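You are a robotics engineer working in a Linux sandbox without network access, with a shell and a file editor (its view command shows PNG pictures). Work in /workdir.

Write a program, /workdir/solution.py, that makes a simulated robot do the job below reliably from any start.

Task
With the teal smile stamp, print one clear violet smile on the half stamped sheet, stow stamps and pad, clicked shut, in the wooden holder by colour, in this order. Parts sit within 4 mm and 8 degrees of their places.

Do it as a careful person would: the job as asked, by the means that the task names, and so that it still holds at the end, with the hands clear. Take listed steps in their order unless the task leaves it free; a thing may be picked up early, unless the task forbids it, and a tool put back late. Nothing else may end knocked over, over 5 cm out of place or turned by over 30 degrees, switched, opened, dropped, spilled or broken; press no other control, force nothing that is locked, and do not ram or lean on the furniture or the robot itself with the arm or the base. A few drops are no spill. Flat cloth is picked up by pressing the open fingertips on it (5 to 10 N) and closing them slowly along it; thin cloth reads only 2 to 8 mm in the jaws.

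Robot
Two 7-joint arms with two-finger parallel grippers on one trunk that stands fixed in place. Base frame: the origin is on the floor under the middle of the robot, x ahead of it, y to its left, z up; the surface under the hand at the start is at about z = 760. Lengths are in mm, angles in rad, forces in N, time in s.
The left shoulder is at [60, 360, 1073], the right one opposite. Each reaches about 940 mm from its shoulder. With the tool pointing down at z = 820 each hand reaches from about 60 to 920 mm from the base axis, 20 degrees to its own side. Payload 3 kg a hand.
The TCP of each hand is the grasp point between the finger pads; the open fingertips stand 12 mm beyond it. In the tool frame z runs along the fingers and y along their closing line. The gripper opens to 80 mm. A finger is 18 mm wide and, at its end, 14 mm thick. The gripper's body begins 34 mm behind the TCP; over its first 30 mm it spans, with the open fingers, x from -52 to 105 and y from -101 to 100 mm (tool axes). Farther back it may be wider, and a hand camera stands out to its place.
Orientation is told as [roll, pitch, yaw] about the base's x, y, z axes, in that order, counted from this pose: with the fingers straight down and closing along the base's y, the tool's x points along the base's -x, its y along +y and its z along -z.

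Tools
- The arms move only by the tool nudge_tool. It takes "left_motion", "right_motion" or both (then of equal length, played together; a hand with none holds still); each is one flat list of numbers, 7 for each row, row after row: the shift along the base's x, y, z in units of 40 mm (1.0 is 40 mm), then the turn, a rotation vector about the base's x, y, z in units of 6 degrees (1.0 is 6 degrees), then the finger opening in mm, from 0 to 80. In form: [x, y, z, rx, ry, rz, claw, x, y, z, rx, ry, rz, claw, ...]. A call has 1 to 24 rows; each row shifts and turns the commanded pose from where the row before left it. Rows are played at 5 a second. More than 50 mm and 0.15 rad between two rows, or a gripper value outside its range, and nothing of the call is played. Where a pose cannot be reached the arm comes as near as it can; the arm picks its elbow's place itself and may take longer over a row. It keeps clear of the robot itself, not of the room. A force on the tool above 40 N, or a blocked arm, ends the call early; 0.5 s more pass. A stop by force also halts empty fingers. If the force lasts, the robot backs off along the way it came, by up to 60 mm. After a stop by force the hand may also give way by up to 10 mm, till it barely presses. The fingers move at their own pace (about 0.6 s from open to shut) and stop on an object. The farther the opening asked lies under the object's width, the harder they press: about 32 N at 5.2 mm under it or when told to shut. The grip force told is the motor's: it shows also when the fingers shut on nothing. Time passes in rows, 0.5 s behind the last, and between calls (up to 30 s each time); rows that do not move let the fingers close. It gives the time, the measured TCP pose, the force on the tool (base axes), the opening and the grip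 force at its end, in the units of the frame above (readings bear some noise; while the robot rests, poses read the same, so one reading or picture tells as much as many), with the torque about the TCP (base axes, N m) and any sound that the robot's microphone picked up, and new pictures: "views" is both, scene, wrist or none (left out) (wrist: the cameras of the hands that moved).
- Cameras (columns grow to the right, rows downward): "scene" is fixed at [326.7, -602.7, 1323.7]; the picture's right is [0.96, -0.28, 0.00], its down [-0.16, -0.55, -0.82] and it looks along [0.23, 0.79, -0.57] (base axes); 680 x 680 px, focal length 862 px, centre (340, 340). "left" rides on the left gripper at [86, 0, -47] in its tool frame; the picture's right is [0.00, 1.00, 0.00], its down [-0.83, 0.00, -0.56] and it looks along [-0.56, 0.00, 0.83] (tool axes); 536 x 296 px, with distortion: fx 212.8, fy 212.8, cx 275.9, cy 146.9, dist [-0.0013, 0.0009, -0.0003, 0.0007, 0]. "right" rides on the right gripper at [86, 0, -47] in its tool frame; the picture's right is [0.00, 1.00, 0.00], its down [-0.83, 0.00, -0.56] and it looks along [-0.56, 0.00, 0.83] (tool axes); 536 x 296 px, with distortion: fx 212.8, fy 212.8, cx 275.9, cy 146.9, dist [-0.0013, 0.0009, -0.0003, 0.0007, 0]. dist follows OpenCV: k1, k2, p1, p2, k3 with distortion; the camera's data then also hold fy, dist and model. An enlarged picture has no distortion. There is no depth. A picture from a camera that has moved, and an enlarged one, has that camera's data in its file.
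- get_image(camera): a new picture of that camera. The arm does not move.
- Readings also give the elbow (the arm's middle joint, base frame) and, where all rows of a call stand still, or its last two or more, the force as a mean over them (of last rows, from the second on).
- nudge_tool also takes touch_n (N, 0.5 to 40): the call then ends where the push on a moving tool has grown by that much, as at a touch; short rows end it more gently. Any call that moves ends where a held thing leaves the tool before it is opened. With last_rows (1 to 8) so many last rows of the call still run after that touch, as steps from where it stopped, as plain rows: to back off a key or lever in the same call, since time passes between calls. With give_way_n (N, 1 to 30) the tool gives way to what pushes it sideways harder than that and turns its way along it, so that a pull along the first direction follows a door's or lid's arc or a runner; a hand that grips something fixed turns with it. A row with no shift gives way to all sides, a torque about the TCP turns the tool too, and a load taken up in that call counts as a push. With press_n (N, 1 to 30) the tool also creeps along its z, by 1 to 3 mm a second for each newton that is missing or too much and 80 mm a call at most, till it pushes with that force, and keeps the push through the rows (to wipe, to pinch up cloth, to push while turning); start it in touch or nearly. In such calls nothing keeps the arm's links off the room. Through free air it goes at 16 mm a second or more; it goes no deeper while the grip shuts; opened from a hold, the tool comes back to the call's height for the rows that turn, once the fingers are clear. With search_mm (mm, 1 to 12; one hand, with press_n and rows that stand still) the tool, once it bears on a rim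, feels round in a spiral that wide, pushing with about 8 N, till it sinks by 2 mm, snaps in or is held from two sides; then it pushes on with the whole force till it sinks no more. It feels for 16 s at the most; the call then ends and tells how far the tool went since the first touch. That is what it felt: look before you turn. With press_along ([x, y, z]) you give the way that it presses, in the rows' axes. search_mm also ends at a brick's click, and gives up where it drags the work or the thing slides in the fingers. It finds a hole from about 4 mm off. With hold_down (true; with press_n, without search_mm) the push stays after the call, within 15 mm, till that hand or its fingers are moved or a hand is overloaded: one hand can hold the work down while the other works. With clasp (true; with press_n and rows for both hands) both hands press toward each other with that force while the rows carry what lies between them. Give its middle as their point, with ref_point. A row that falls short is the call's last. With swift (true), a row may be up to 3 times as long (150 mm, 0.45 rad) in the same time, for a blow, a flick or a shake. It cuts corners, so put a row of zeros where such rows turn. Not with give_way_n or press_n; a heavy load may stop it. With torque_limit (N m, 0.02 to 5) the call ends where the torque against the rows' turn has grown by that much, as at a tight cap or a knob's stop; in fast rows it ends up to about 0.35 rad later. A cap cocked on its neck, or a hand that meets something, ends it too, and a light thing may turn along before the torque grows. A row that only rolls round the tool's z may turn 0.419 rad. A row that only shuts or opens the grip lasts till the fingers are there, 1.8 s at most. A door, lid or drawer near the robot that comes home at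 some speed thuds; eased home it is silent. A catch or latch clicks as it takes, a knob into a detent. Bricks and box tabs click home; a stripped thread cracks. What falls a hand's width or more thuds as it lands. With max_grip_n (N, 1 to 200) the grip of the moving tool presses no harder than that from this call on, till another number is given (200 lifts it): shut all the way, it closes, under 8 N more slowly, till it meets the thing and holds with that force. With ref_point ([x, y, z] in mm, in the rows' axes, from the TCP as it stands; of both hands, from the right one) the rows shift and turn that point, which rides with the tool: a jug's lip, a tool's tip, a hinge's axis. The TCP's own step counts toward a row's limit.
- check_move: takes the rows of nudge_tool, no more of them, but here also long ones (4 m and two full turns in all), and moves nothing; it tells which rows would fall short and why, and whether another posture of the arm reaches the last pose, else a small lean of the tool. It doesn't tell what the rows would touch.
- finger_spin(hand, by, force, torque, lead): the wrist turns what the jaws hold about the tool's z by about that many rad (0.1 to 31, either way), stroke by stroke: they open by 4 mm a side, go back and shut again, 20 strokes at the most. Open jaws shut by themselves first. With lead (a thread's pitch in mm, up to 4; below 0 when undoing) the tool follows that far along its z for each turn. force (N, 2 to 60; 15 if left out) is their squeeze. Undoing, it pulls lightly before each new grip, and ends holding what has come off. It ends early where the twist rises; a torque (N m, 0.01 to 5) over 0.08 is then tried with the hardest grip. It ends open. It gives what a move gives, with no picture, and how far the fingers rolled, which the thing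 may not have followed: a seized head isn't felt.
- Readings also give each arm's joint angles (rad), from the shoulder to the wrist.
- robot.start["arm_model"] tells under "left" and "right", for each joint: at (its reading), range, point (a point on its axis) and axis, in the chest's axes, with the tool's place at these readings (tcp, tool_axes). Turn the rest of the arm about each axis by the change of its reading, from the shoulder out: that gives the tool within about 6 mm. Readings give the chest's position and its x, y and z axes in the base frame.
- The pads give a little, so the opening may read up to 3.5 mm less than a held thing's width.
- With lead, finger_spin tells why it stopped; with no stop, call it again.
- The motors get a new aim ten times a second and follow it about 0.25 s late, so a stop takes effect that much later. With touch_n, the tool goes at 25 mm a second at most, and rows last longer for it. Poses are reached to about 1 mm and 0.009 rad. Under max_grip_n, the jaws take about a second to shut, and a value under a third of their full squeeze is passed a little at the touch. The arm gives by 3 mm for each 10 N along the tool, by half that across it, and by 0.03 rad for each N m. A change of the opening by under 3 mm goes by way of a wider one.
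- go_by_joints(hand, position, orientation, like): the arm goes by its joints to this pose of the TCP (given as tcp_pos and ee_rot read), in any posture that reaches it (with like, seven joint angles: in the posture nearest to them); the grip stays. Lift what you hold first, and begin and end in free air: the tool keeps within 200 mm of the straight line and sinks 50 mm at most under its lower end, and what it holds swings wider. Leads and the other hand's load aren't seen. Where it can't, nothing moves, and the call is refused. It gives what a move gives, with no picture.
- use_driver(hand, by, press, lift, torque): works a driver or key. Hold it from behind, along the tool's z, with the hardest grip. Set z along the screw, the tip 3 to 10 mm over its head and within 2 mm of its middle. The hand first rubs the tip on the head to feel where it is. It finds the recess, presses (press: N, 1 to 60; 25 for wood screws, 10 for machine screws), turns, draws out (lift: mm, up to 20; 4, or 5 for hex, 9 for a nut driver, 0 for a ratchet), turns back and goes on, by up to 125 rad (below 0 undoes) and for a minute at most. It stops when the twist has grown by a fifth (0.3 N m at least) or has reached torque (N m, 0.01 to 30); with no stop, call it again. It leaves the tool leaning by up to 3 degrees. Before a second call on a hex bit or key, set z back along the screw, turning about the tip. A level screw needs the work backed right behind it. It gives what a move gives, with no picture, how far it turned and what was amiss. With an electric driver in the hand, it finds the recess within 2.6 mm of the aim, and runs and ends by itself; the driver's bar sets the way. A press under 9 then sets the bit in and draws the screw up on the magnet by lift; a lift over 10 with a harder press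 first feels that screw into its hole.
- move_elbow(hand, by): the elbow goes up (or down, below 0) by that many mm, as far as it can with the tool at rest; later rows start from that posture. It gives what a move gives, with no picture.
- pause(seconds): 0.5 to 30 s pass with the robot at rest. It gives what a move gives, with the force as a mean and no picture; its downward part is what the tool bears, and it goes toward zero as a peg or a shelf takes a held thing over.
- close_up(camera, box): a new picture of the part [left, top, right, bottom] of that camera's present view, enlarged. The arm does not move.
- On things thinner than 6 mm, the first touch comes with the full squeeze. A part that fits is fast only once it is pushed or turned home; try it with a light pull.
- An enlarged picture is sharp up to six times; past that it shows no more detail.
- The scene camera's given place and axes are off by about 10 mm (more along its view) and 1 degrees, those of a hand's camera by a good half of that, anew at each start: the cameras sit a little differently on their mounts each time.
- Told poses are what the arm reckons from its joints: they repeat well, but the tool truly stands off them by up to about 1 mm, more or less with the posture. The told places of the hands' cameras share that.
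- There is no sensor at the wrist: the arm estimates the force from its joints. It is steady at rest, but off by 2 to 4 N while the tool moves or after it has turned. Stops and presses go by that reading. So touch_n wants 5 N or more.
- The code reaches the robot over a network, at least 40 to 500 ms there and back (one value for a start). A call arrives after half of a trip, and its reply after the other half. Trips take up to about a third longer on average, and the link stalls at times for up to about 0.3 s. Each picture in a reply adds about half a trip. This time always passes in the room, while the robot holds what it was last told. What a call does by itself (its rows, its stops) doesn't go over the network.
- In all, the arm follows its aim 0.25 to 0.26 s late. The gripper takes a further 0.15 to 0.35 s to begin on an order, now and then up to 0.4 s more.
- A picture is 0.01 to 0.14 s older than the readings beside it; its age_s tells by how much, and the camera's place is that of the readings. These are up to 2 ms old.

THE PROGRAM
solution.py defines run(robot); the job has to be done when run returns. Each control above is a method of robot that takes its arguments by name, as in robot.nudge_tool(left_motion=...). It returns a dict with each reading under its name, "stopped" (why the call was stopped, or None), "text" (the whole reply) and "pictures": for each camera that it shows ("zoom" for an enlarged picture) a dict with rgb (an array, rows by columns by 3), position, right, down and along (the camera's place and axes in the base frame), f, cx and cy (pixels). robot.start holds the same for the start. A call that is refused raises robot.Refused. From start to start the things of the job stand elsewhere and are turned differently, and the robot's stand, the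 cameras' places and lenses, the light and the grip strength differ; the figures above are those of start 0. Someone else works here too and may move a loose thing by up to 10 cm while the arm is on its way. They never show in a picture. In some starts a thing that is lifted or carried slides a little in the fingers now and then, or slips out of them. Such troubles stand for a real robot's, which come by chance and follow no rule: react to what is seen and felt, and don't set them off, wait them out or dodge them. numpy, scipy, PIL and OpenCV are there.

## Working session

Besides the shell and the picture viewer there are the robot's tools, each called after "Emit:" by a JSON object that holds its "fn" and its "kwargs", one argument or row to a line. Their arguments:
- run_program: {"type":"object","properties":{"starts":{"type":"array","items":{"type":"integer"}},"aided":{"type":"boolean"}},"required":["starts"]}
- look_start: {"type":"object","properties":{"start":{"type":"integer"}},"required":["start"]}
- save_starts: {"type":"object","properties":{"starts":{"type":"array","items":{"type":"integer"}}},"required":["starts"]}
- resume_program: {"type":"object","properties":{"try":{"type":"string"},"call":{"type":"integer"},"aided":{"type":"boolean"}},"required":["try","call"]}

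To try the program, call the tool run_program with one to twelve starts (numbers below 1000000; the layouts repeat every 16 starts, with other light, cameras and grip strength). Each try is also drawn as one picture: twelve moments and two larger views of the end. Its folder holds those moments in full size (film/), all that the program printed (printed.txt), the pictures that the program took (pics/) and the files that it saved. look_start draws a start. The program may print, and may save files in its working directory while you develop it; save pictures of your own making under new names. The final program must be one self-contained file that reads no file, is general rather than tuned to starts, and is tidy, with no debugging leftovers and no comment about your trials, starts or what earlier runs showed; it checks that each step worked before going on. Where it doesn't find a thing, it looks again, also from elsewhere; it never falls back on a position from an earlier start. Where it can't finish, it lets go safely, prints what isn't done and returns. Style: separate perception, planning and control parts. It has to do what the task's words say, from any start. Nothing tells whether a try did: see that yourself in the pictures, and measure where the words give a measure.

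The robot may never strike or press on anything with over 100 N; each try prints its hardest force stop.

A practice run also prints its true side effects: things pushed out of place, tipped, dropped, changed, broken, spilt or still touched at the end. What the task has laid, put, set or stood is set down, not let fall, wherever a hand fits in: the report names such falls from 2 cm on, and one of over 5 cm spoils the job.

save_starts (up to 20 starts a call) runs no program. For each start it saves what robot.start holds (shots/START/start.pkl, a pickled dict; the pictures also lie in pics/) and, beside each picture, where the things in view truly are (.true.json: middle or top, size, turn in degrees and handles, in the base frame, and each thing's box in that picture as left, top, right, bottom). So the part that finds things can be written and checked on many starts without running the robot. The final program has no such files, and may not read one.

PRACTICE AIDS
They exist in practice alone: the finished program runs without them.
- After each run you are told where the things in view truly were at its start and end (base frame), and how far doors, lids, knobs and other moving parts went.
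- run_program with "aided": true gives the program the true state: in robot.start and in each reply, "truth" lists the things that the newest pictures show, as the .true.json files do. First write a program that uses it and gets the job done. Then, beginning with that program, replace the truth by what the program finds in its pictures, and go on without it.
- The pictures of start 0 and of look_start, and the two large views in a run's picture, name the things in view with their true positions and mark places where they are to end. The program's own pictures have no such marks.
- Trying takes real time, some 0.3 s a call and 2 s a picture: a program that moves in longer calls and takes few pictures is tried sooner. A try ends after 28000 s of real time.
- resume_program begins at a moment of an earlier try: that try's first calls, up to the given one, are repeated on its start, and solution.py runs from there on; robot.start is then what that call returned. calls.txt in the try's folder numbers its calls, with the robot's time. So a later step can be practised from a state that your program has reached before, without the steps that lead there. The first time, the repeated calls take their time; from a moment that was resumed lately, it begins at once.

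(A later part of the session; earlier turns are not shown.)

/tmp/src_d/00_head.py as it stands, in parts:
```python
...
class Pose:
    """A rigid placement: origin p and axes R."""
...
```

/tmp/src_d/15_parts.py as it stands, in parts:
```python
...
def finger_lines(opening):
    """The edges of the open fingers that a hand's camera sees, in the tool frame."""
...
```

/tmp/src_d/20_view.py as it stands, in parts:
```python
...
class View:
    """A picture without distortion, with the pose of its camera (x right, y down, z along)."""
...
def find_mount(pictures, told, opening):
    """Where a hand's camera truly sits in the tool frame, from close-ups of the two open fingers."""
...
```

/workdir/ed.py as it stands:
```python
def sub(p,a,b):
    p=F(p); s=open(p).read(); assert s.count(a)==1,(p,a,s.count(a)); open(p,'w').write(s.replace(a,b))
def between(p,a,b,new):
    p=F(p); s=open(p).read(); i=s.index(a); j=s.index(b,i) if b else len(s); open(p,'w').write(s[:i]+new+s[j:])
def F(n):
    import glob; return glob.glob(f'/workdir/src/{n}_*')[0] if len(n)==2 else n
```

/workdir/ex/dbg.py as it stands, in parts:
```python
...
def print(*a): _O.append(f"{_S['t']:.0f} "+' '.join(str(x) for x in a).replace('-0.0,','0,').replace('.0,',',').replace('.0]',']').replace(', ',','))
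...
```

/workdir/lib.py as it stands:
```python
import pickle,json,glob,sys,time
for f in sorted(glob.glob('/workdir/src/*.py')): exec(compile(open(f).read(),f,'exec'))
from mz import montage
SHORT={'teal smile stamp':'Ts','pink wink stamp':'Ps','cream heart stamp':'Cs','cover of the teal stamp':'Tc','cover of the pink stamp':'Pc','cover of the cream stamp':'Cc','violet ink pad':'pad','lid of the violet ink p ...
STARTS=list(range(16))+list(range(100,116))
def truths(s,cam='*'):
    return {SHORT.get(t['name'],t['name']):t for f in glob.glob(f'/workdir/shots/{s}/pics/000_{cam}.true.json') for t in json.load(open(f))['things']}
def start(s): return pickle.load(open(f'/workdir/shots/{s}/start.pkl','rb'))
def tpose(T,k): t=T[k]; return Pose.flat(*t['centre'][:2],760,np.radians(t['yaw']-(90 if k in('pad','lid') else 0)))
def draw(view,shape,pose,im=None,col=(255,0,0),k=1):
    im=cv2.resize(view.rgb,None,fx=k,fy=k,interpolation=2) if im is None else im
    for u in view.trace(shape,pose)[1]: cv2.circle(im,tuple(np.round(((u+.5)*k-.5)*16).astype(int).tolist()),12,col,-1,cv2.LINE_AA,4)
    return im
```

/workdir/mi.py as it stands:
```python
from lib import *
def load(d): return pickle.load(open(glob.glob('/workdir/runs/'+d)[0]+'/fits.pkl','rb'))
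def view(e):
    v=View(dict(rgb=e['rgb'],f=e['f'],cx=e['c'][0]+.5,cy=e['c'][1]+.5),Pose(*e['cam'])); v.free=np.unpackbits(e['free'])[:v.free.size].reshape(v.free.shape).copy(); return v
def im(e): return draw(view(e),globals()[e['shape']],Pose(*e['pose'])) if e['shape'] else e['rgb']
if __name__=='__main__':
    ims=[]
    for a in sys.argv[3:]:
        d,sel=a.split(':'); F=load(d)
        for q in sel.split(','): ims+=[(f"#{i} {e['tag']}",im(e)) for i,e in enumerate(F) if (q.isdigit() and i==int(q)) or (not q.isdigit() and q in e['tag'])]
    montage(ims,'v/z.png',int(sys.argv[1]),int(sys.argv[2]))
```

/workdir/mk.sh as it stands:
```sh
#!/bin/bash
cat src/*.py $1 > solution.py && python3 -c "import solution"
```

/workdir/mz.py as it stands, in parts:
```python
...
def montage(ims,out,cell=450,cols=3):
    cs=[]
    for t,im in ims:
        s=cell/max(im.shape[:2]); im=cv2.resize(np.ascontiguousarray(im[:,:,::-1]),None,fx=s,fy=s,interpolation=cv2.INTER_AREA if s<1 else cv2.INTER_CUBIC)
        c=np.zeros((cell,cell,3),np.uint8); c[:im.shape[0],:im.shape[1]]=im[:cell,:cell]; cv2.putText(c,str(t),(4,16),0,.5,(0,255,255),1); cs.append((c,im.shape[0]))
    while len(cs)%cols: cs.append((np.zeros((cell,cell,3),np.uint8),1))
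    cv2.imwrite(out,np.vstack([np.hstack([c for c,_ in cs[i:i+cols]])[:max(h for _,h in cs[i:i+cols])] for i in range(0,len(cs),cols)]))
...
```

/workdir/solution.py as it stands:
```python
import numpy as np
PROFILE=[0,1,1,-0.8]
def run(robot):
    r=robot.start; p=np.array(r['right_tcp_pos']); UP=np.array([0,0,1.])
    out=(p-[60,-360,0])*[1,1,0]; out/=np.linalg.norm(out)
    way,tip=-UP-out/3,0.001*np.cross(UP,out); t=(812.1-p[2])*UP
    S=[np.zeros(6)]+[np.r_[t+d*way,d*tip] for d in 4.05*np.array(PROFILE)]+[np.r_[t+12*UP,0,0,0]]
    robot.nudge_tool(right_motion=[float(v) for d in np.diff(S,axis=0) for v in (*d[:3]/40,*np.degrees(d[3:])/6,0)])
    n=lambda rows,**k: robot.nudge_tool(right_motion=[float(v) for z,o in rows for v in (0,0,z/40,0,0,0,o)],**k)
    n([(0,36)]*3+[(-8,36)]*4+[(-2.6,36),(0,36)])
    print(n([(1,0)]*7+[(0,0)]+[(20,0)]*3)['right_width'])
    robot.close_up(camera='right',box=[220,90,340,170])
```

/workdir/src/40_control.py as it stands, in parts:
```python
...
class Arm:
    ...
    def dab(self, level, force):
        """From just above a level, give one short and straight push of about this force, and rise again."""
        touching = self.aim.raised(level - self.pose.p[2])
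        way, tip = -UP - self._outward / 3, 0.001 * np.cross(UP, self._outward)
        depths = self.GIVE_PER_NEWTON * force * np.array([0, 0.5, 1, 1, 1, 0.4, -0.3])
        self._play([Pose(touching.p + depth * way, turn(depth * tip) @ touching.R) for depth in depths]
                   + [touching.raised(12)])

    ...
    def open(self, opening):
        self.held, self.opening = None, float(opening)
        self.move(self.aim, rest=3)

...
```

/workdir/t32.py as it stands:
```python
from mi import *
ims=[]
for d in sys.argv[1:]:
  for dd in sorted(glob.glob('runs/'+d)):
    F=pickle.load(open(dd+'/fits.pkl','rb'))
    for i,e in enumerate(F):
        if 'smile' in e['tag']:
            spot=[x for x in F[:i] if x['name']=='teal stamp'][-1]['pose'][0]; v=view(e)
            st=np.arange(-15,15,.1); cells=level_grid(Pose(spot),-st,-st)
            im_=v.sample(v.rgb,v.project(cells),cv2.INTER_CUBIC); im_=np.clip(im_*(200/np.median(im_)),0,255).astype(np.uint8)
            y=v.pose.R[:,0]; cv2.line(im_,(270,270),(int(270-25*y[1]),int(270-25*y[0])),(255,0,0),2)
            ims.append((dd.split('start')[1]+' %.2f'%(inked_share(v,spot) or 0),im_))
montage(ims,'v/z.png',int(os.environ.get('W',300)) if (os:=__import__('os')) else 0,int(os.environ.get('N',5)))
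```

Emit:
{"fn": "resume_program", "kwargs": {
  "try": "055_start1",
  "call": 133
}}

```text
start 1: the program ran to its end; ended at 158 s after 4 calls; force stops 0; side effects: teal stamp is still touched; picture: runs/059_start1/film.png
truly, at the start (base frame, mm): teal smile stamp middle [789.0, -122.0, 780.0], turned -82.0 degrees; half stamped sheet middle [723.0, -391.0, 760.0], its own corners [[563.0, -305.0, 760.0], [589.0, -514.0, 760.0], [884.0, -477.0, 760.0], [858.0, -269.0, 761.0]], 100% lying open; wooden stamp holder middle [762.0, 31.0, 774.0], turned -88.0 degrees; violet ink pad middle [658.0, -233.0, 766.0], turned -78.0 degrees; cover of the teal stamp middle [657.0, -111.0, 763.0], turned -172.0 degrees; cover of the pink stamp middle [630.0, -20.0, 763.0], turned 22.0 degrees; cover of the cream stamp middle [596.0, -127.0, 763.0], turned 77.0 degrees; lid of the violet ink pad middle [798.0, -207.0, 766.0], turned -108.0 degrees; pink wink stamp middle [705.0, -128.0, 780.0], turned 40.0 degrees; cream heart stamp middle [889.0, -113.0, 780.0], turned 9.0 degrees
truly, at the end (base frame, mm): teal smile stamp middle [610.0, -449.0, 847.0], turned -170.0 degrees; half stamped sheet middle [724.0, -392.0, 760.0], its own corners [[564.0, -307.0, 760.0], [591.0, -515.0, 760.0], [885.0, -477.0, 760.0], [858.0, -269.0, 761.0]], 100% lying open; wooden stamp holder middle [762.0, 31.0, 774.0], turned -88.0 degrees; violet ink pad middle [658.0, -233.0, 766.0], turned -78.0 degrees; cover of the teal stamp middle [657.0, -111.0, 763.0], turned -172.0 degrees; cover of the pink stamp middle [630.0, -20.0, 763.0], turned 22.0 degrees; cover of the cream stamp middle [596.0, -127.0, 763.0], turned 77.0 degrees; lid of the violet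 ink pad middle [798.0, -207.0, 766.0], turned -108.0 degrees; pink wink stamp middle [705.0, -128.0, 780.0], turned 40.0 degrees; cream heart stamp middle [889.0, -113.0, 780.0], turned 9.0 degrees
18.5
```

```bash
cd /workdir && python3 -c "
from mi import *
from PIL import Image
montage([(f[5:15],np.array(Image.open(f).convert('RGB'))) for f in sorted(glob.glob('runs/05[89]*/pics/*zoom*.png'))],'v/z.png',600,2)"
```

```text
(no output)
```

View /workdir/v/z.png

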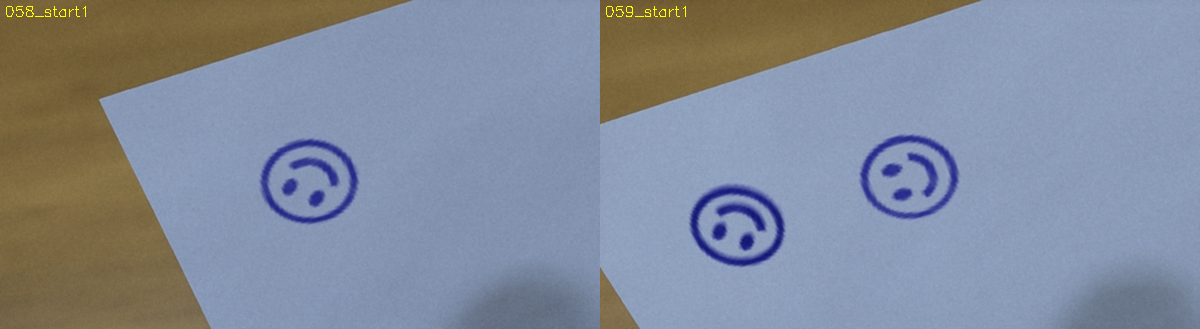

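```bash
cd /workdir && grep -c "refused" runs/04[56]_*/out.txt runs/051_*/out.txt | grep -v ":0"; grep -h -B2 -A2 "refused" runs/051_*/out.txt | cut -c1-100 | head -24; cat > p4.py <<'E'
from ed import *
sub('40','np.array([0, 0.5, 1, 1, 1, 0.4, -0.3])','np.array([0, 1, 1, -0.8])')
E
PYTHONPATH=. python3 p4.py; ./mk.sh ex/dbg.py
```

```text
runs/045_start10/out.txt:2
runs/046_start214/out.txt:1
runs/051_start215/out.txt:1
runs/051_start221/out.txt:1
runs/051_start222/out.txt:1
144    touch [0.3,-0.1,1.2] w 15.3 
148    released
151 find a blank place: the robot refused go_by_joints: it found no way there; nothing moved
155    #38 see sheet [672.3,-344.7,760] [0,0,9.3] d 4.2 sc 0.68 col 1.00 
163    #39 see sheet [672.9,-346.5,760] [0,0,9.3] d 4.9 sc 0.63 col 0.81 
--
367 done: stow the cream stamp
367    grip lid ('right',0,[0,0,15],2)
370 shut the pad: the robot refused go_by_joints: it found no way there; nothing moved
370    grip lid ('right',0,[0,0,15],2)
382    #84 see lid [744.9,-121.6,760] [0,0,-170.3] d 1.6 sc 0.99 col 1.00 
--
338 done: stow the cream stamp
338    grip lid ('right',0,[0,0,15],2)
343 shut the pad: the robot refused go_by_joints: it found no way there; nothing moved
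343    grip lid ('right',0,[0,0,15],2)
356    #86 see lid [746.5,-69,760] [0,0,-88.8] d 2.6 sc 0.99 col 1.00 
```

Emit:
{"fn": "run_program", "kwargs": {
  "starts": [224,225,226,227,228,229,230,231,232,233]
}}

```text
start 224: the program ran to its end; ended at 717 s after 561 calls; force stops 0; side effects: none; picture: runs/060_start224/film.png
truly, at the start (base frame, mm): teal smile stamp middle [705.0, 24.0, 780.0], turned -113.0 degrees; half stamped sheet middle [623.0, -241.0, 760.0], its own corners [[463.0, -155.0, 760.0], [489.0, -364.0, 760.0], [784.0, -327.0, 760.0], [758.0, -119.0, 761.0]], 100% lying open; wooden stamp holder middle [682.0, 190.0, 774.0], turned -112.0 degrees; violet ink pad middle [518.0, -93.0, 766.0], turned 100.0 degrees; cover of the teal stamp middle [518.0, 15.0, 763.0], turned 7.0 degrees; cover of the pink stamp middle [505.0, 193.0, 763.0], turned 86.0 degrees; cover of the cream stamp middle [545.0, 95.0, 763.0], turned 87.0 degrees; lid of the violet ink pad middle [692.0, -47.0, 766.0], turned -102.0 degrees; pink wink stamp middle [603.0, 53.0, 780.0], turned 87.0 degrees; cream heart stamp middle [776.0, 46.0, 780.0], turned -21.0 degrees
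truly, at the end (base frame, mm): teal smile stamp middle [624.0, 164.0, 802.0], turned 65.0 degrees; half stamped sheet middle [623.0, -241.0, 760.0], its own corners [[463.0, -155.0, 760.0], [489.0, -364.0, 760.0], [783.0, -327.0, 760.0], [758.0, -119.0, 761.0]], 100% lying open; wooden stamp holder middle [683.0, 190.0, 774.0], turned -112.0 degrees; violet ink pad middle [695.0, 222.0, 786.0], turned -112.0 degrees; cover of the teal stamp middle [624.0, 164.0, 783.0], turned 120.0 degrees; cover of the pink stamp middle [666.0, 148.0, 783.0], turned 19.0 degrees; cover of the cream stamp middle [709.0, 131.0, 783.0], turned 178.0 degrees; lid of the violet ink pad middle [694.0, 220.0, 790.0], turned -111.0 degrees; pink wink stamp middle [666.0, 148.0, 802.0], turned 31.0 degrees; cream heart stamp middle [709.0, 131.0, 802.0], turned 159.0 degrees
83 SLID #40 False ([1,0,-1.1],[0,-1,0]) | 129 inked 0.41 | 132 SLID #51 False None | 136 SLID #54 False ([2.6,0.3,-1.9],[1,5,0]) | 145 SLID #58 False ([-1.4,0.2,-1.1],[0,-10,-0]) | 195 stow the teal stamp: the teal stamp did not go down into its place | 214 stow the teal stamp: the teal stamp did not go down into its place | 217 aside teal stamp [522.4,24.6,760] [0,0,108] | 274 stow the teal stamp: the teal stamp did not go down into its place | 279 SLID #85 False None | 286 SLID #88 False ([-1.5,0.2,0.5],[0,-1,0]) | 300 stow the teal stamp: the teal stamp did not go down into its place | 302 aside teal stamp [522.4,24.6,760] [0,0,108] | 338 SLID #95 False ([-1.6,0.2,0.4],[0,-2,0]) | 357 stow the teal stamp: the teal stamp did not go down into its place | 377 stow the teal stamp: the teal stamp did not go down into its place | 380 aside teal stamp [522.4,24.6,760] [0,0,108] | 716 cpu 85

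start 225: the program ran to its end; ended at 452 s after 311 calls; force stops 0; side effects: none; picture: runs/060_start225/film.png
truly, at the start (base frame, mm): teal smile stamp middle [789.0, -122.0, 780.0], turned -82.0 degrees; half stamped sheet middle [723.0, -391.0, 760.0], its own corners [[563.0, -305.0, 760.0], [589.0, -514.0, 760.0], [884.0, -477.0, 760.0], [858.0, -269.0, 761.0]], 100% lying open; wooden stamp holder middle [762.0, 31.0, 774.0], turned -88.0 degrees; violet ink pad middle [658.0, -233.0, 766.0], turned -78.0 degrees; cover of the teal stamp middle [657.0, -111.0, 763.0], turned -172.0 degrees; cover of the pink stamp middle [630.0, -20.0, 763.0], turned 22.0 degrees; cover of the cream stamp middle [596.0, -127.0, 763.0], turned 77.0 degrees; lid of the violet ink pad middle [798.0, -207.0, 766.0], turned -108.0 degrees; pink wink stamp middle [705.0, -128.0, 780.0], turned 40.0 degrees; cream heart stamp middle [889.0, -113.0, 780.0], turned 9.0 degrees
truly, at the end (base frame, mm): teal smile stamp middle [717.0, -16.0, 802.0], turned 21.0 degrees; half stamped sheet middle [723.0, -391.0, 760.0], its own corners [[563.0, -305.0, 760.0], [589.0, -514.0, 760.0], [884.0, -477.0, 760.0], [858.0, -269.0, 761.0]], 100% lying open; wooden stamp holder middle [762.0, 31.0, 774.0], turned -88.0 degrees; violet ink pad middle [760.0, 66.0, 786.0], turned -88.0 degrees; cover of the teal stamp middle [717.0, -16.0, 783.0], turned -58.0 degrees; cover of the pink stamp middle [763.0, -15.0, 783.0], turned 13.0 degrees; cover of the cream stamp middle [809.0, -14.0, 783.0], turned -91.0 degrees; lid of the violet ink pad middle [760.0, 64.0, 790.0], turned -88.0 degrees; pink wink stamp middle [762.0, -15.0, 802.0], turned 42.0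 degrees; cream heart stamp middle [809.0, -14.0, 802.0], turned 32.0 degrees
120 inked 0.37 | 452 cpu 23

start 226: the program ran to its end; ended at 432 s after 371 calls; force stops 0; side effects: none; picture: runs/060_start226/film.png
truly, at the start (base frame, mm): teal smile stamp middle [741.0, 19.0, 780.0], turned -98.0 degrees; half stamped sheet middle [673.0, -241.0, 760.0], its own corners [[513.0, -155.0, 760.0], [539.0, -364.0, 760.0], [834.0, -327.0, 760.0], [808.0, -119.0, 761.0]], 100% lying open; wooden stamp holder middle [685.0, 187.0, 774.0], turned -92.0 degrees; violet ink pad middle [645.0, -65.0, 766.0], turned -15.0 degrees; cover of the teal stamp middle [623.0, 36.0, 763.0], turned 74.0 degrees; cover of the pink stamp middle [572.0, 256.0, 763.0], turned 98.0 degrees; cover of the cream stamp middle [558.0, 96.0, 763.0], turned -116.0 degrees; lid of the violet ink pad middle [798.0, -73.0, 766.0], turned -83.0 degrees; pink wink stamp middle [685.0, 38.0, 780.0], turned 44.0 degrees; cream heart stamp middle [874.0, 192.0, 780.0], turned 7.0 degrees
truly, at the end (base frame, mm): teal smile stamp middle [638.0, 142.0, 802.0], turned -10.0 degrees; half stamped sheet middle [673.0, -241.0, 760.0], its own corners [[513.0, -155.0, 760.0], [539.0, -364.0, 760.0], [834.0, -327.0, 760.0], [808.0, -119.0, 761.0]], 100% lying open; wooden stamp holder middle [685.0, 187.0, 774.0], turned -92.0 degrees; violet ink pad middle [687.0, 221.0, 786.0], turned -92.0 degrees; cover of the teal stamp middle [638.0, 142.0, 783.0], turned 129.0 degrees; cover of the pink stamp middle [684.0, 141.0, 783.0], turned 61.0 degrees; cover of the cream stamp middle [730.0, 139.0, 783.0], turned -73.0 degrees; lid of the violet ink pad middle [687.0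, 218.0, 790.0], turned -92.0 degrees; pink wink stamp middle [684.0, 141.0, 802.0], turned 86.0 degrees; cream heart stamp middle [730.0, 139.0, 802.0], turned 28.0 degrees
42 SLID #18 False ([0.2,0,1.9],[0,-1,0]) | 64 print the smile: the teal stamp slid in the fingers | 69 SLID #25 True ([-0.7,0.2,11.9],[0,0,0]) | 73 aside teal stamp [574.4,-425.2,760] [0,0,54] | 139 inked 0.41 | 292 SLID #74 False ([0.8,0,0.9],[0,6,-0]) | 432 cpu 39

start 227: the program ran to its end; ended at 404 s after 341 calls; force stops 0; side effects: none; picture: runs/060_start227/film.png
truly, at the start (base frame, mm): teal smile stamp middle [805.0, -163.0, 780.0], turned -71.0 degrees; half stamped sheet middle [673.0, -441.0, 760.0], its own corners [[513.0, -355.0, 760.0], [539.0, -564.0, 760.0], [834.0, -527.0, 760.0], [808.0, -319.0, 761.0]], 100% lying open; wooden stamp holder middle [736.0, 10.0, 774.0], turned -144.0 degrees; violet ink pad middle [636.0, -260.0, 766.0], turned -93.0 degrees; cover of the teal stamp middle [576.0, -155.0, 763.0], turned -36.0 degrees; cover of the pink stamp middle [553.0, 55.0, 763.0], turned -162.0 degrees; cover of the cream stamp middle [597.0, -83.0, 763.0], turned -71.0 degrees; lid of the violet ink pad middle [809.0, -253.0, 766.0], turned -95.0 degrees; pink wink stamp middle [647.0, -172.0, 780.0], turned 13.0 degrees; cream heart stamp middle [893.0, -95.0, 780.0], turned 53.0 degrees
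truly, at the end (base frame, mm): teal smile stamp middle [672.0, 20.0, 802.0], turned -78.0 degrees; half stamped sheet middle [673.0, -441.0, 760.0], its own corners [[513.0, -355.0, 760.0], [539.0, -564.0, 760.0], [834.0, -527.0, 760.0], [808.0, -319.0, 761.0]], 100% lying open; wooden stamp holder middle [736.0, 10.0, 774.0], turned -144.0 degrees; violet ink pad middle [763.0, 31.0, 786.0], turned -144.0 degrees; cover of the teal stamp middle [672.0, 20.0, 783.0], turned -45.0 degrees; cover of the pink stamp middle [699.0, -17.0, 783.0], turned 54.0 degrees; cover of the cream stamp middle [726.0, -54.0, 783.0], turned -79.0 degrees; lid of the violet ink pad middle [761.0, 30.0, 791.0], turned -144.0 degrees; pink wink stamp middle [699.0, -17.0, 802.0], turned -96.0 degrees; cream heart stamp middle [726.0, -54.0, 802.0], turned 158.0 degrees
64 print the smile: the teal stamp slipped out of the fingers | 86 SLID #29 False ([1,0.1,-1.8],[0,0,-0]) | 126 inked 0.42 | 129 SLID #40 False ([-0.2,0,-1.6],[0,0,-0]) | 263 SLID #66 False ([-1.1,0,1.6],[0,-2,0]) | 404 cpu 32

start 228: the program ran to its end; ended at 371 s after 325 calls; force stops 0; side effects: none; picture: runs/060_start228/film.png
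truly, at the start (base frame, mm): teal smile stamp middle [748.0, -117.0, 780.0], turned -100.0 degrees; half stamped sheet middle [673.0, -441.0, 760.0], its own corners [[513.0, -355.0, 760.0], [539.0, -564.0, 760.0], [834.0, -527.0, 760.0], [808.0, -319.0, 761.0]], 100% lying open; wooden stamp holder middle [738.0, 39.0, 774.0], turned 142.0 degrees; violet ink pad middle [608.0, -252.0, 766.0], turned -59.0 degrees; cover of the teal stamp middle [597.0, -132.0, 763.0], turned -65.0 degrees; cover of the pink stamp middle [586.0, 11.0, 763.0], turned 53.0 degrees; cover of the cream stamp middle [660.0, -160.0, 763.0], turned -167.0 degrees; lid of the violet ink pad middle [820.0, -262.0, 766.0], turned -81.0 degrees; pink wink stamp middle [690.0, -96.0, 780.0], turned -25.0 degrees; cream heart stamp middle [795.0, -138.0, 780.0], turned -118.0 degrees
truly, at the end (base frame, mm): teal smile stamp middle [730.0, 103.0, 802.0], turned 166.0 degrees; half stamped sheet middle [673.0, -441.0, 760.0], its own corners [[513.0, -355.0, 760.0], [539.0, -564.0, 760.0], [834.0, -527.0, 760.0], [808.0, -319.0, 761.0]], 100% lying open; wooden stamp holder middle [738.0, 39.0, 774.0], turned 142.0 degrees; violet ink pad middle [765.0, 17.0, 786.0], turned 142.0 degrees; cover of the teal stamp middle [730.0, 103.0, 783.0], turned -137.0 degrees; cover of the pink stamp middle [702.0, 67.0, 783.0], turned 94.0 degrees; cover of the cream stamp middle [674.0, 31.0, 783.0], turned -104.0 degrees; lid of the violet ink pad middle [763.0, 19.0, 790.0], turned 142.0 degrees; pink wink stamp middle [702.0, 67.0, 802.0], turned 27.0 degrees; cream heart stamp middle [674.0, 31.0, 802.0], turned -44.0 degrees
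109 inked 0.41 | 371 cpu 29

start 229: the program ran to its end; ended at 419 s after 341 calls; force stops 0; side effects: none; picture: runs/060_start229/film.png
truly, at the start (base frame, mm): teal smile stamp middle [774.0, 39.0, 780.0], turned -96.0 degrees; half stamped sheet middle [673.0, -241.0, 760.0], its own corners [[513.0, -155.0, 760.0], [539.0, -364.0, 760.0], [834.0, -327.0, 760.0], [808.0, -119.0, 761.0]], 100% lying open; wooden stamp holder middle [726.0, 191.0, 774.0], turned -103.0 degrees; violet ink pad middle [614.0, -74.0, 766.0], turned -123.0 degrees; cover of the teal stamp middle [563.0, 37.0, 763.0], turned -91.0 degrees; cover of the pink stamp middle [571.0, 243.0, 763.0], turned -42.0 degrees; cover of the cream stamp middle [575.0, 113.0, 763.0], turned -94.0 degrees; lid of the violet ink pad middle [762.0, -59.0, 766.0], turned -76.0 degrees; pink wink stamp middle [616.0, 32.0, 780.0], turned -85.0 degrees; cream heart stamp middle [838.0, 41.0, 780.0], turned 149.0 degrees
truly, at the end (base frame, mm): teal smile stamp middle [671.0, 156.0, 802.0], turned -108.0 degrees; half stamped sheet middle [673.0, -241.0, 760.0], its own corners [[513.0, -155.0, 760.0], [539.0, -364.0, 760.0], [834.0, -327.0, 760.0], [808.0, -119.0, 761.0]], 100% lying open; wooden stamp holder middle [726.0, 191.0, 774.0], turned -103.0 degrees; violet ink pad middle [733.0, 224.0, 786.0], turned -103.0 degrees; cover of the teal stamp middle [671.0, 156.0, 783.0], turned -93.0 degrees; cover of the pink stamp middle [715.0, 146.0, 783.0], turned -122.0 degrees; lid of the violet ink pad middle [733.0, 222.0, 790.0], turned -103.0 degrees; pink wink stamp middle [715.0, 146.0, 802.0], turned -53.0 degrees; cream heart stamp middle [760.0,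 135.0, 802.0], turned -168.0 degrees
126 inked 0.4 | 419 cpu 34

start 230: the program ran to its end; ended at 510 s after 330 calls; force stops 0; side effects: none; picture: runs/060_start230/film.png
truly, at the start (base frame, mm): teal smile stamp middle [732.0, 11.0, 780.0], turned -92.0 degrees; half stamped sheet middle [673.0, -241.0, 760.0], its own corners [[513.0, -155.0, 760.0], [539.0, -364.0, 760.0], [834.0, -327.0, 760.0], [808.0, -119.0, 761.0]], 100% lying open; wooden stamp holder middle [763.0, 157.0, 774.0], turned -47.0 degrees; violet ink pad middle [583.0, -57.0, 766.0], turned -92.0 degrees; cover of the teal stamp middle [568.0, 40.0, 763.0], turned -104.0 degrees; cover of the pink stamp middle [586.0, 256.0, 763.0], turned 118.0 degrees; cover of the cream stamp middle [595.0, 121.0, 763.0], turned -109.0 degrees; lid of the violet ink pad middle [786.0, -68.0, 766.0], turned -105.0 degrees; pink wink stamp middle [669.0, 25.0, 780.0], turned -5.0 degrees; cream heart stamp middle [828.0, 12.0, 780.0], turned 94.0 degrees
truly, at the end (base frame, mm): teal smile stamp middle [761.0, 92.0, 802.0], turned 110.0 degrees; half stamped sheet middle [673.0, -241.0, 760.0], its own corners [[513.0, -155.0, 760.0], [539.0, -364.0, 760.0], [834.0, -327.0, 760.0], [808.0, -119.0, 761.0]], 100% lying open; wooden stamp holder middle [763.0, 157.0, 774.0], turned -47.0 degrees; violet ink pad middle [741.0, 183.0, 786.0], turned -47.0 degrees; cover of the teal stamp middle [761.0, 92.0, 783.0], turned 96.0 degrees; cover of the pink stamp middle [794.0, 123.0, 783.0], turned 93.0 degrees; cover of the cream stamp middle [828.0, 155.0, 783.0], turned 137.0 degrees; lid of the violet ink pad middle [742.0, 181.0, 790.0], turned -47.0 degrees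; pink wink stamp middle [794.0, 123.0, 802.0], turned 73.0 degrees; cream heart stamp middle [828.0, 155.0, 802.0], turned 163.0 degrees
133 inked 0.4 | 258 SLID #52 False ([-1,0,1.2],[0,0,-0]) | 314 SLID #57 False ([-0.5,0.1,2.3],[0,0,0]) | 510 cpu 35

start 231: the program ran to its end; ended at 503 s after 403 calls; force stops 0; side effects: none; picture: runs/060_start231/film.png
truly, at the start (base frame, mm): teal smile stamp middle [754.0, -72.0, 780.0], turned -86.0 degrees; half stamped sheet middle [673.0, -341.0, 760.0], its own corners [[513.0, -255.0, 760.0], [539.0, -464.0, 760.0], [834.0, -427.0, 760.0], [808.0, -219.0, 761.0]], 100% lying open; wooden stamp holder middle [717.0, 141.0, 774.0], turned 128.0 degrees; violet ink pad middle [607.0, -150.0, 766.0], turned -95.0 degrees; cover of the teal stamp middle [544.0, -67.0, 763.0], turned 114.0 degrees; cover of the pink stamp middle [558.0, 126.0, 763.0], turned 139.0 degrees; cover of the cream stamp middle [545.0, 17.0, 763.0], turned -161.0 degrees; lid of the violet ink pad middle [812.0, -150.0, 766.0], turned -103.0 degrees; pink wink stamp middle [696.0, -58.0, 780.0], turned 9.0 degrees; cream heart stamp middle [848.0, -41.0, 780.0], turned -140.0 degrees
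truly, at the end (base frame, mm): teal smile stamp middle [725.0, 205.0, 802.0], turned 44.0 degrees; half stamped sheet middle [673.0, -341.0, 760.0], its own corners [[513.0, -255.0, 760.0], [539.0, -464.0, 760.0], [834.0, -427.0, 760.0], [808.0, -219.0, 761.0]], 100% lying open; wooden stamp holder middle [717.0, 141.0, 774.0], turned 128.0 degrees; violet ink pad middle [735.0, 113.0, 787.0], turned 127.0 degrees; cover of the teal stamp middle [725.0, 205.0, 783.0], turned -120.0 degrees; cover of the pink stamp middle [688.0, 177.0, 783.0], turned 166.0 degrees; cover of the cream stamp middle [653.0, 149.0, 783.0], turned 57.0 degrees; lid of the violet ink pad middle [734.0, 115.0, 791.0], turned 127.0 degrees; pink wink stamp middle [688.0, 177.0, 802.0], turned 54.0 degrees; cream heart stamp middle [653.0, 149.0, 802.0], turned -113.0 degrees
119 inked 0.39 | 161 stow the teal stamp: the teal stamp did not go down into its place | 178 stow the teal stamp: the teal stamp did not go down into its place | 181 aside teal stamp [619.4,51,760] [0,0,-18] | 219 SLID #56 False ([-0.3,0,0.7],[0,2,-0]) | 271 SLID #64 False ([0.2,0,1.8],[0,2,-0]) | 503 cpu 46

start 232: the program ran to its end; ended at 513 s after 422 calls; force stops 0; side effects: none; picture: runs/060_start232/film.png
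truly, at the start (base frame, mm): teal smile stamp middle [771.0, 66.0, 780.0], turned -151.0 degrees; half stamped sheet middle [623.0, -191.0, 760.0], its own corners [[463.0, -105.0, 760.0], [489.0, -314.0, 760.0], [784.0, -277.0, 760.0], [758.0, -69.0, 761.0]], 100% lying open; wooden stamp holder middle [677.0, 186.0, 774.0], turned -92.0 degrees; violet ink pad middle [573.0, 3.0, 766.0], turned -96.0 degrees; cover of the teal stamp middle [513.0, 88.0, 763.0], turned -110.0 degrees; cover of the pink stamp middle [490.0, 243.0, 763.0], turned -123.0 degrees; cover of the cream stamp middle [510.0, 160.0, 763.0], turned -11.0 degrees; lid of the violet ink pad middle [754.0, -6.0, 766.0], turned -81.0 degrees; pink wink stamp middle [638.0, 68.0, 780.0], turned -4.0 degrees; cream heart stamp middle [859.0, 185.0, 780.0], turned 56.0 degrees
truly, at the end (base frame, mm): teal smile stamp middle [630.0, 141.0, 802.0], turned -119.0 degrees; half stamped sheet middle [623.0, -191.0, 760.0], its own corners [[463.0, -105.0, 760.0], [489.0, -314.0, 760.0], [784.0, -277.0, 760.0], [758.0, -69.0, 761.0]], 100% lying open; wooden stamp holder middle [677.0, 186.0, 774.0], turned -92.0 degrees; violet ink pad middle [678.0, 220.0, 786.0], turned -93.0 degrees; cover of the teal stamp middle [630.0, 141.0, 783.0], turned -67.0 degrees; cover of the pink stamp middle [676.0, 139.0, 783.0], turned -114.0 degrees; cover of the cream stamp middle [721.0, 137.0, 783.0], turned 43.0 degrees; lid of the violet ink pad middle [678.0, 217.0, 790.0], turned -92.0 degrees; pink wink stamp middle [676.0, 139.0, 802.0], turned 28.0 degrees; cream heart stamp middle [721.0, 137.0, 802.0], turned 87.0 degrees
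114 inked 0.41 | 245 SLID #64 False ([0.4,-0.1,1.2],[0,1,0]) | 306 SLID #74 False ([0.6,-0.1,3.5],[0,1,0]) | 329 shut the pad: the pad did not click shut; it stopped 0.6 mm over its seat | 332 SLID #80 False ([-0.7,-0.1,1.2],[0,2,-0]) | 332 aside lid [523.4,124.3,760] [0,0,-36] | 394 shut the pad: the pad did not click shut; it stopped 1.0 mm over its seat | 396 SLID #91 False ([-1.6,0,1.7],[0,2,-0]) | 396 aside lid [523.4,124.3,760] [0,0,-18] | 513 cpu 38

start 233: the program ran to its end; ended at 518 s after 323 calls; force stops 0; side effects: none; picture: runs/060_start233/film.png
truly, at the start (base frame, mm): teal smile stamp middle [749.0, -72.0, 780.0], turned -93.0 degrees; half stamped sheet middle [673.0, -341.0, 760.0], its own corners [[513.0, -255.0, 760.0], [539.0, -464.0, 760.0], [834.0, -427.0, 760.0], [808.0, -219.0, 761.0]], 100% lying open; wooden stamp holder middle [754.0, 50.0, 774.0], turned -104.0 degrees; violet ink pad middle [589.0, -144.0, 766.0], turned -93.0 degrees; cover of the teal stamp middle [605.0, -57.0, 763.0], turned -157.0 degrees; cover of the pink stamp middle [600.0, 99.0, 763.0], turned -25.0 degrees; cover of the cream stamp middle [557.0, 15.0, 763.0], turned 106.0 degrees; lid of the violet ink pad middle [735.0, -144.0, 766.0], turned -90.0 degrees; pink wink stamp middle [669.0, -74.0, 780.0], turned -53.0 degrees; cream heart stamp middle [873.0, -50.0, 780.0], turned 173.0 degrees
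truly, at the end (base frame, mm): teal smile stamp middle [698.0, 17.0, 802.0], turned 5.0 degrees; half stamped sheet middle [673.0, -341.0, 760.0], its own corners [[513.0, -255.0, 760.0], [539.0, -464.0, 760.0], [834.0, -427.0, 760.0], [808.0, -219.0, 761.0]], 100% lying open; wooden stamp holder middle [754.0, 50.0, 774.0], turned -104.0 degrees; violet ink pad middle [762.0, 84.0, 786.0], turned -105.0 degrees; cover of the teal stamp middle [698.0, 17.0, 783.0], turned -69.0 degrees; cover of the pink stamp middle [742.0, 5.0, 783.0], turned -62.0 degrees; cover of the cream stamp middle [787.0, -6.0, 783.0], turned -100.0 degrees; lid of the violet ink pad middle [762.0, 81.0, 790.0], turned -105.0 degrees; pink wink stamp middle [742.0, 5.0, 802.0], turned -79.0 degrees; cream heart stamp middle [787.0, -6.0, 802.0], turned -179.0 degrees
143 inked 0.39 | 518 cpu 28
```

```bash
cd /workdir && cp -r src /tmp/src_e; W=220 python3 t32.py '060_*'; awk '$1>140 && $1<445' runs/060_start224/out.txt | grep -v "released\|aside" | cut -c1-100; awk '$1>120 && $1<240' runs/060_start231/out.txt | grep -v "released\|aside"| cut -c1-100
```

```text
145 SLID #58 False ([-1.4,0.2,-1.1],[0,-10,-0])
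152    #61 see teal cover [515.6,14.4,760] [0,0,0.3] d 2.7 sc 0.98 col 1.00 
164    heard snap
165    touch [0.6,-0.3,3] w 18.2 
168    press 8 [516.5,17.1,792.5] 
172    #63 NOT teal cover [514.7,22.6,760] [0,0,0.3] d 8.2 sc 0.00 col 0.00 
172 done: shut the teal stamp
178    #66 see holder [685.4,192.6,760] [0,0,-112.1] d 10.1 sc 0.83 col 1.00 
180    #69 see holder [685.1,192.2,760] [0,0,-112.4] d 0.5 sc 0.80 col 1.00 
192    touch [0.2,-0.4,10.9] w 18.2 
195    press 6 [625.9,163.6,819.7] 
195 stow the teal stamp: the teal stamp did not go down into its place
200    #73 see holder [684.7,191.7,760] [0,0,-112.3] d 0.7 sc 0.84 col 1.00 
212    touch [0.3,0.7,10.9] w 18.2 
214    press 6 [623.6,162.4,816.9] 
214 stow the teal stamp: the teal stamp did not go down into its place
232    touch [0.5,0.4,3.1] w 18.2 
236    grip teal stamp ('right',0,[0,0,31],2)
239    #79 see teal stamp [521.3,25.9,760] [0,0,107.7] d 1.7 sc 0.85 col 1.00 
254    #83 see holder [680.8,188.3,760] [0,0,-112] d 5.2 sc 0.93 col 1.00 
272    touch [0.1,0,8.2] w 18.9 
274    press 6 [620.6,162.6,818.5] 
274 stow the teal stamp: the teal stamp did not go down into its place
279 SLID #85 False None
279    #87 see holder [679.9,188.3,760] [0,0,-112.2] d 0.9 sc 0.89 col 1.00 
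286 SLID #88 False ([-1.5,0.2,0.5],[0,-1,0])
297    touch [0.5,-0.7,7.4] w 18.9 
300    press 6 [620.4,162.3,818.1] 
300 stow the teal stamp: the teal stamp did not go down into its place
314    touch [-0.1,0.4,-1.1] w 18.9 
319    grip teal stamp ('right',0,[0,0,31],2)
323    #93 see teal stamp [521.4,22.9,760] [0,0,108.1] d 2.7 sc 0.83 col 1.00 
338 SLID #95 False ([-1.6,0.2,0.4],[0,-2,0])
338    #97 see holder [679.5,188.4,760] [0,0,-112.1] d 0.4 sc 0.88 col 1.00 
354    touch [0.5,0.8,7.6] w 18.5 
357    press 6 [620.2,161.8,818.9] 
357 stow the teal stamp: the teal stamp did not go down into its place
362    #101 see holder [681.4,188,760] [0,0,-111.8] d 1.9 sc 0.86 col 1.00 
374    touch [0.3,0.6,7.3] w 18.5 
377    press 6 [622.3,161.5,819.2] 
377 stow the teal stamp: the teal stamp did not go down into its place
396    touch [0.1,0.3,-0.2] w 18.5 
401    grip teal stamp ('left',0,[0,0,31],2)
415    #107 see teal stamp [523.7,24.3,760] [0,0,108.1] d 1.5 sc 0.99 col 1.00 
430    #111 see holder [681.9,191.1,760] [0,0,-111.2] d 3.1 sc 0.97 col 1.00 
442    touch [0.3,-0.3,-0.9] w 18.5 
123    #39 see teal cover [543.2,-67.4,760] [0,0,0.5] d 4.1 sc 0.98 col 1.00 
133    heard snap
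133    touch [0.3,0.9,-0.6] w 15.8 
136    press 8 [538.6,-63.7,801.1] 
138    press 11 [538.2,-63.8,801] 
142    #41 NOT teal cover [538.3,-60.6,760] [0,0,0.5] d 8.4 sc 0.00 col 0.00 
142 done: shut the teal stamp
147    #44 see holder [716.9,140,760] [0,0,128.5] d 2.1 sc 0.98 col 1.00 
158    touch [-0.2,0.1,7.3] w 15.7 
161    press 6 [722.7,199.3,829] 
161 stow the teal stamp: the teal stamp did not go down into its place
164    #48 see holder [716.9,140.1,760] [0,0,128.5] d 0.1 sc 0.94 col 1.00 
175    touch [0.5,0.2,7.2] w 15.7 
178    press 6 [722.2,200.2,828.6] 
178 stow the teal stamp: the teal stamp did not go down into its place
192    touch [0.6,-0.2,-0.4] w 15.7 
197    grip teal stamp ('left',22,[-2,0,35],2)
204    #54 see teal stamp [617.4,52,760] [0,0,-17.9] d 2.2 sc 0.92 col 1.00 
219 SLID #56 False ([-0.3,0,0.7],[0,2,-0])
219    #58 see holder [716.6,139.9,760] [0,0,128.3] d 0.4 sc 0.96 col 1.00 
234    touch [0.5,0.7,-0.4] w 17.9 
239    #60 see teal stamp [723.9,202.5,779.8] [0,0,94.5] d 2.9 sc 0.77 col 1.00 
239 done: stow the teal stamp
239    grip pink stamp ('right',22,[-2,0,35],3)
```

View /workdir/v/z.png

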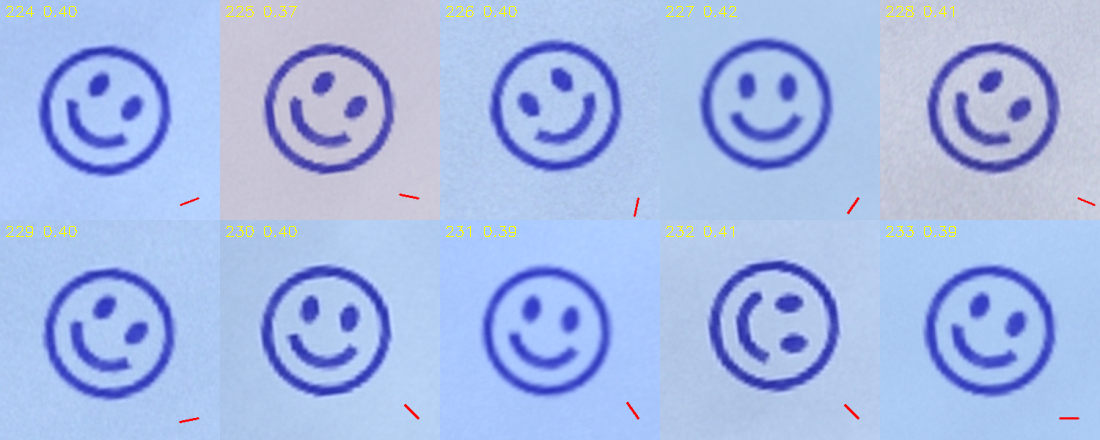

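```bash
cd /workdir && for s in 224 231 232 225; do head -2 runs/060_start$s/out.txt | tr '\n' ' '; echo; done; awk '$1>285 && $1<480' runs/060_start232/out.txt | grep -v "released\|aside"| cut -c1-100; grep "grip teal" runs/060_start231/out.txt runs/060_start224/out.txt | cut -c14-90| head -9;  python3 mi.py 500 3 060_start224:58,69,79,88,97 060_start231:45
```

```text
0    mount [86.6,1.4,-49.7] [-34.4,0.1,89.9] 1.00 0    mount [72.8,-1.5,-36] [-33.9,-1.7,89.1] 0.71 
0    mount [81.9,4,-46.2] [-34.3,-0.3,89.7] 0.98 0    mount [88.1,4.9,-49.5] [-33.8,0.1,89.8] 0.97 
0    mount [83.6,-3.6,-43.6] [-34.1,0,90.2] 1.00 0    mount [81.5,-3.3,-40.1] [-34.3,0.6,89.8] 0.97 
0    mount [81.2,-1.4,-47.6] [-34.1,-0.3,90.2] 1.00 0    mount [86.5,-0.3,-37.5] [-33.7,0.1,89.7] 1.00 
288    #72 see lid [751.3,-6.2,760] [0,0,9.4] d 2.7 sc 0.78 col 1.00 
306 SLID #74 False ([0.6,-0.1,3.5],[0,1,0])
308    #77 see pad [572.4,2.5,760] [0,0,174.8] d 0.8 sc 0.98 col 1.00 
312    #79 pin True [0.1,0,-0] 
319    touch [0.3,0,-0] w 58.6 
326    press 8 [571.7,0.3,788] 
329    press 15 [571.7,0.4,787.8] 
329 shut the pad: the pad did not click shut; it stopped 0.6 mm over its seat
332 SLID #80 False ([-0.7,-0.1,1.2],[0,2,-0])
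347    touch [0.4,-0.2,0.3] w 58.6 
352    grip lid ('left',0,[0,0,15],2)
355    #84 see lid [523.9,123.8,760] [0,0,-35.6] d 0.3 sc 0.91 col 1.00 
372    #88 see pad [568.2,2.3,760] [0,0,175.7] d 4.2 sc 0.90 col 1.00 
376    #90 pin True [2.8,0,-0] 
383    touch [0.3,-0.3,0.2] w 58.6 
390    press 8 [570.7,-0.1,783.2] 
394    press 15 [570.6,0.3,783] 
394 shut the pad: the pad did not click shut; it stopped 1.0 mm over its seat
396 SLID #91 False ([-1.6,0,1.7],[0,2,-0])
412    touch [0.1,-0.4,-0.3] w 58.9 
417    grip lid ('left',0,[0,0,15],2)
420    #95 see lid [523.1,124,760] [0,0,161.8] d 0.4 sc 0.97 col 1.00 
420    grip lid ('left',0,[0,0,15],2)
423    #97 see lid [523.1,124,760] [0,0,161.9] d 0.0 sc 0.99 col 1.00 
436    #101 see pad [571.4,3,760] [0,0,176.4] d 0.8 sc 0.88 col 1.00 
440    #103 pin True [1.9,-0.2,-0] 
447    touch [0.4,-0.3,0.3] w 58.6 
454    heard snap
454    press 8 [572.7,0.9,781.7] 
457    press 15 [572.6,1.4,781] 
462    grip pad ('left',0,[0,2,22],2)
465    #105 see pad [573.4,7.9,760] [0,0,176.3] d 4.1 sc 0.99 col 1.00 
479    #107 NOT pad [568.6,8.6,760] [0,0,-179.3] d 7.5 sc 0.00 col 0.00 
479 done: shut the pad
t231/out.txt:24    grip teal stamp ('right',0,[0,0,31],3)
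t231/out.txt:77    grip teal stamp ('right',0,[0,0,52],1)
t231/out.txt:90    grip teal stamp ('left',32,[-5,0,40],3)
t231/out.txt:197    grip teal stamp ('left',22,[-2,0,35],2)
t224/out.txt:14    grip teal stamp ('right',0,[0,0,31],3)
t224/out.txt:28    grip teal stamp ('right',0,[0,0,31],3)
t224/out.txt:99    grip teal stamp ('right',0,[0,0,52],1)
t224/out.txt:113    grip teal stamp ('right',0,[0,0,31],3)
t224/out.txt:236    grip teal stamp ('right',0,[0,0,31],2)
```

View /workdir/v/z.png

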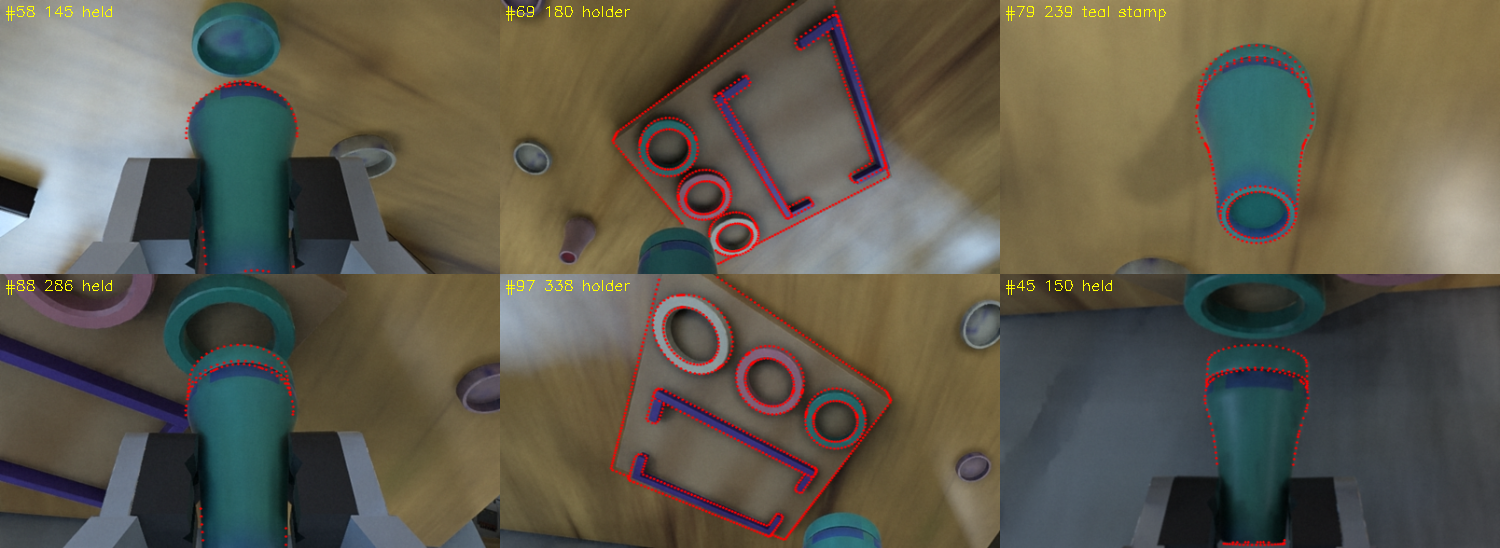

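```bash
cd /workdir && head -6 runs/060_start224/out.txt; ls runs/060_start224/pics | head -12 | tr '\n' ' '; grep -h mount runs/0[456]*/out.txt | awk '{print $NF}' | sort | uniq -c | tr '\n' ';' ; ls t*.py | tr '\n' ' '; grep -l find_mount t*.py
```

```text
0    mount [86.6,1.4,-49.7] [-34.4,0.1,89.9] 1.00
0    mount [72.8,-1.5,-36] [-33.9,-1.7,89.1] 0.71
3    mount [72.4,-0.2,-36.3] [-33.2,1.2,90.8] 0.81
3    corner ([430.8,373,760],[0,0,0.7])
3    corner ([440.5,349.2,760],[0,0,0.3])
14    #2 see holder [686.8,182.6,760] [0,0,-112.2] d 0.7 sc 0.91 col 1.00 
000_left.json 000_left.png 000_right.json 000_right.png 000_scene.json 000_scene.png 001_zoom.json 001_zoom.png 002_zoom.json 002_zoom.png 003_zoom.json 003_zoom.png       1 0.53;      1 0.71;      1 0.81;      1 0.84;      2 0.92;      2 0.93;      6 0.94;      4 0.95;     11 0.96;     14 0.97;     36 0.98;     26 0.99;     37 1.00;t1.py t10.py t11.py t12.py t13.py t14.py t15.py t16.py t17.py t18.py t19.py t2.py t20.py t21.py t22.py t23.py t24.py t25.py t26.py t27.py t28.py t29.py t3.py t30.py t31.py t32.py t33.py t34.py t35.py t36.py t37.py t4.py t40.py t41.py t42.py t43.py t5.py t6.py t7.py t8.py t9.py 
```

```bash
cd /workdir && cat runs/060_start224/pics/003_zoom.json | tr -d ' \n'; echo; cat > t44.py <<'E'
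from mi import *
from PIL import Image
def pic(d,n):
    f=glob.glob(f'{d}/pics/{n:03d}_zoom.json')[0]; j=json.load(open(f)); j['rgb']=np.array(Image.open(f[:-4]+'png').convert('RGB')); return j
TOLD=Pose([86,0,-47],Rotation.from_matrix(np.array([[0,1,0],[-.83,0,-.56],[-.56,0,.83]]).T).as_matrix())
if __name__=='__main__':
    ims=[]
    for n in (3,5):
        P=[pic('runs/060_start224',n+k) for k in (0,1)]; m,s=find_mount(P,TOLD,80.1); print(m.p,s)
        ims+=[('',draw(View(p,m),finger_lines(80.1),Pose())) for p in P]
    montage(ims,'v/z.png',700,2)
E
python3 t44.py
```

```text
{"position":[544.6,-185.2,1106.6],"right":[-0.0001,1.0,-0.0],"down":[0.8273,0.0001,0.5618],"along":[0.5618,0.0,-0.8273],"f":841.1,"cx":808.4,"cy":-269.5,"age_s":0.04}
[ 72.79899028  -1.46249964 -35.99490442] 0.7028985507246377Traceback (most recent call last):
  File "/workdir/t44.py", line 9, in <module>
    P=[pic('runs/060_start224',n+k) for k in (0,1)]; m,s=find_mount(P,TOLD,80.1); print(m.p,s)
       ~~~^^^^^^^^^^^^^^^^^^^^^^^^^
  File "/workdir/t44.py", line 4, in pic
    f=glob.glob(f'{d}/pics/{n:03d}_zoom.json')[0]; j=json.load(open(f)); j['rgb']=np.array(Image.open(f[:-4]+'png').convert('RGB')); return j
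      ~~~~~~~~~~~~~~~~~~~~~~~~~~~~~~~~~~~~~~~~^^^
IndexError: list index out of range
```

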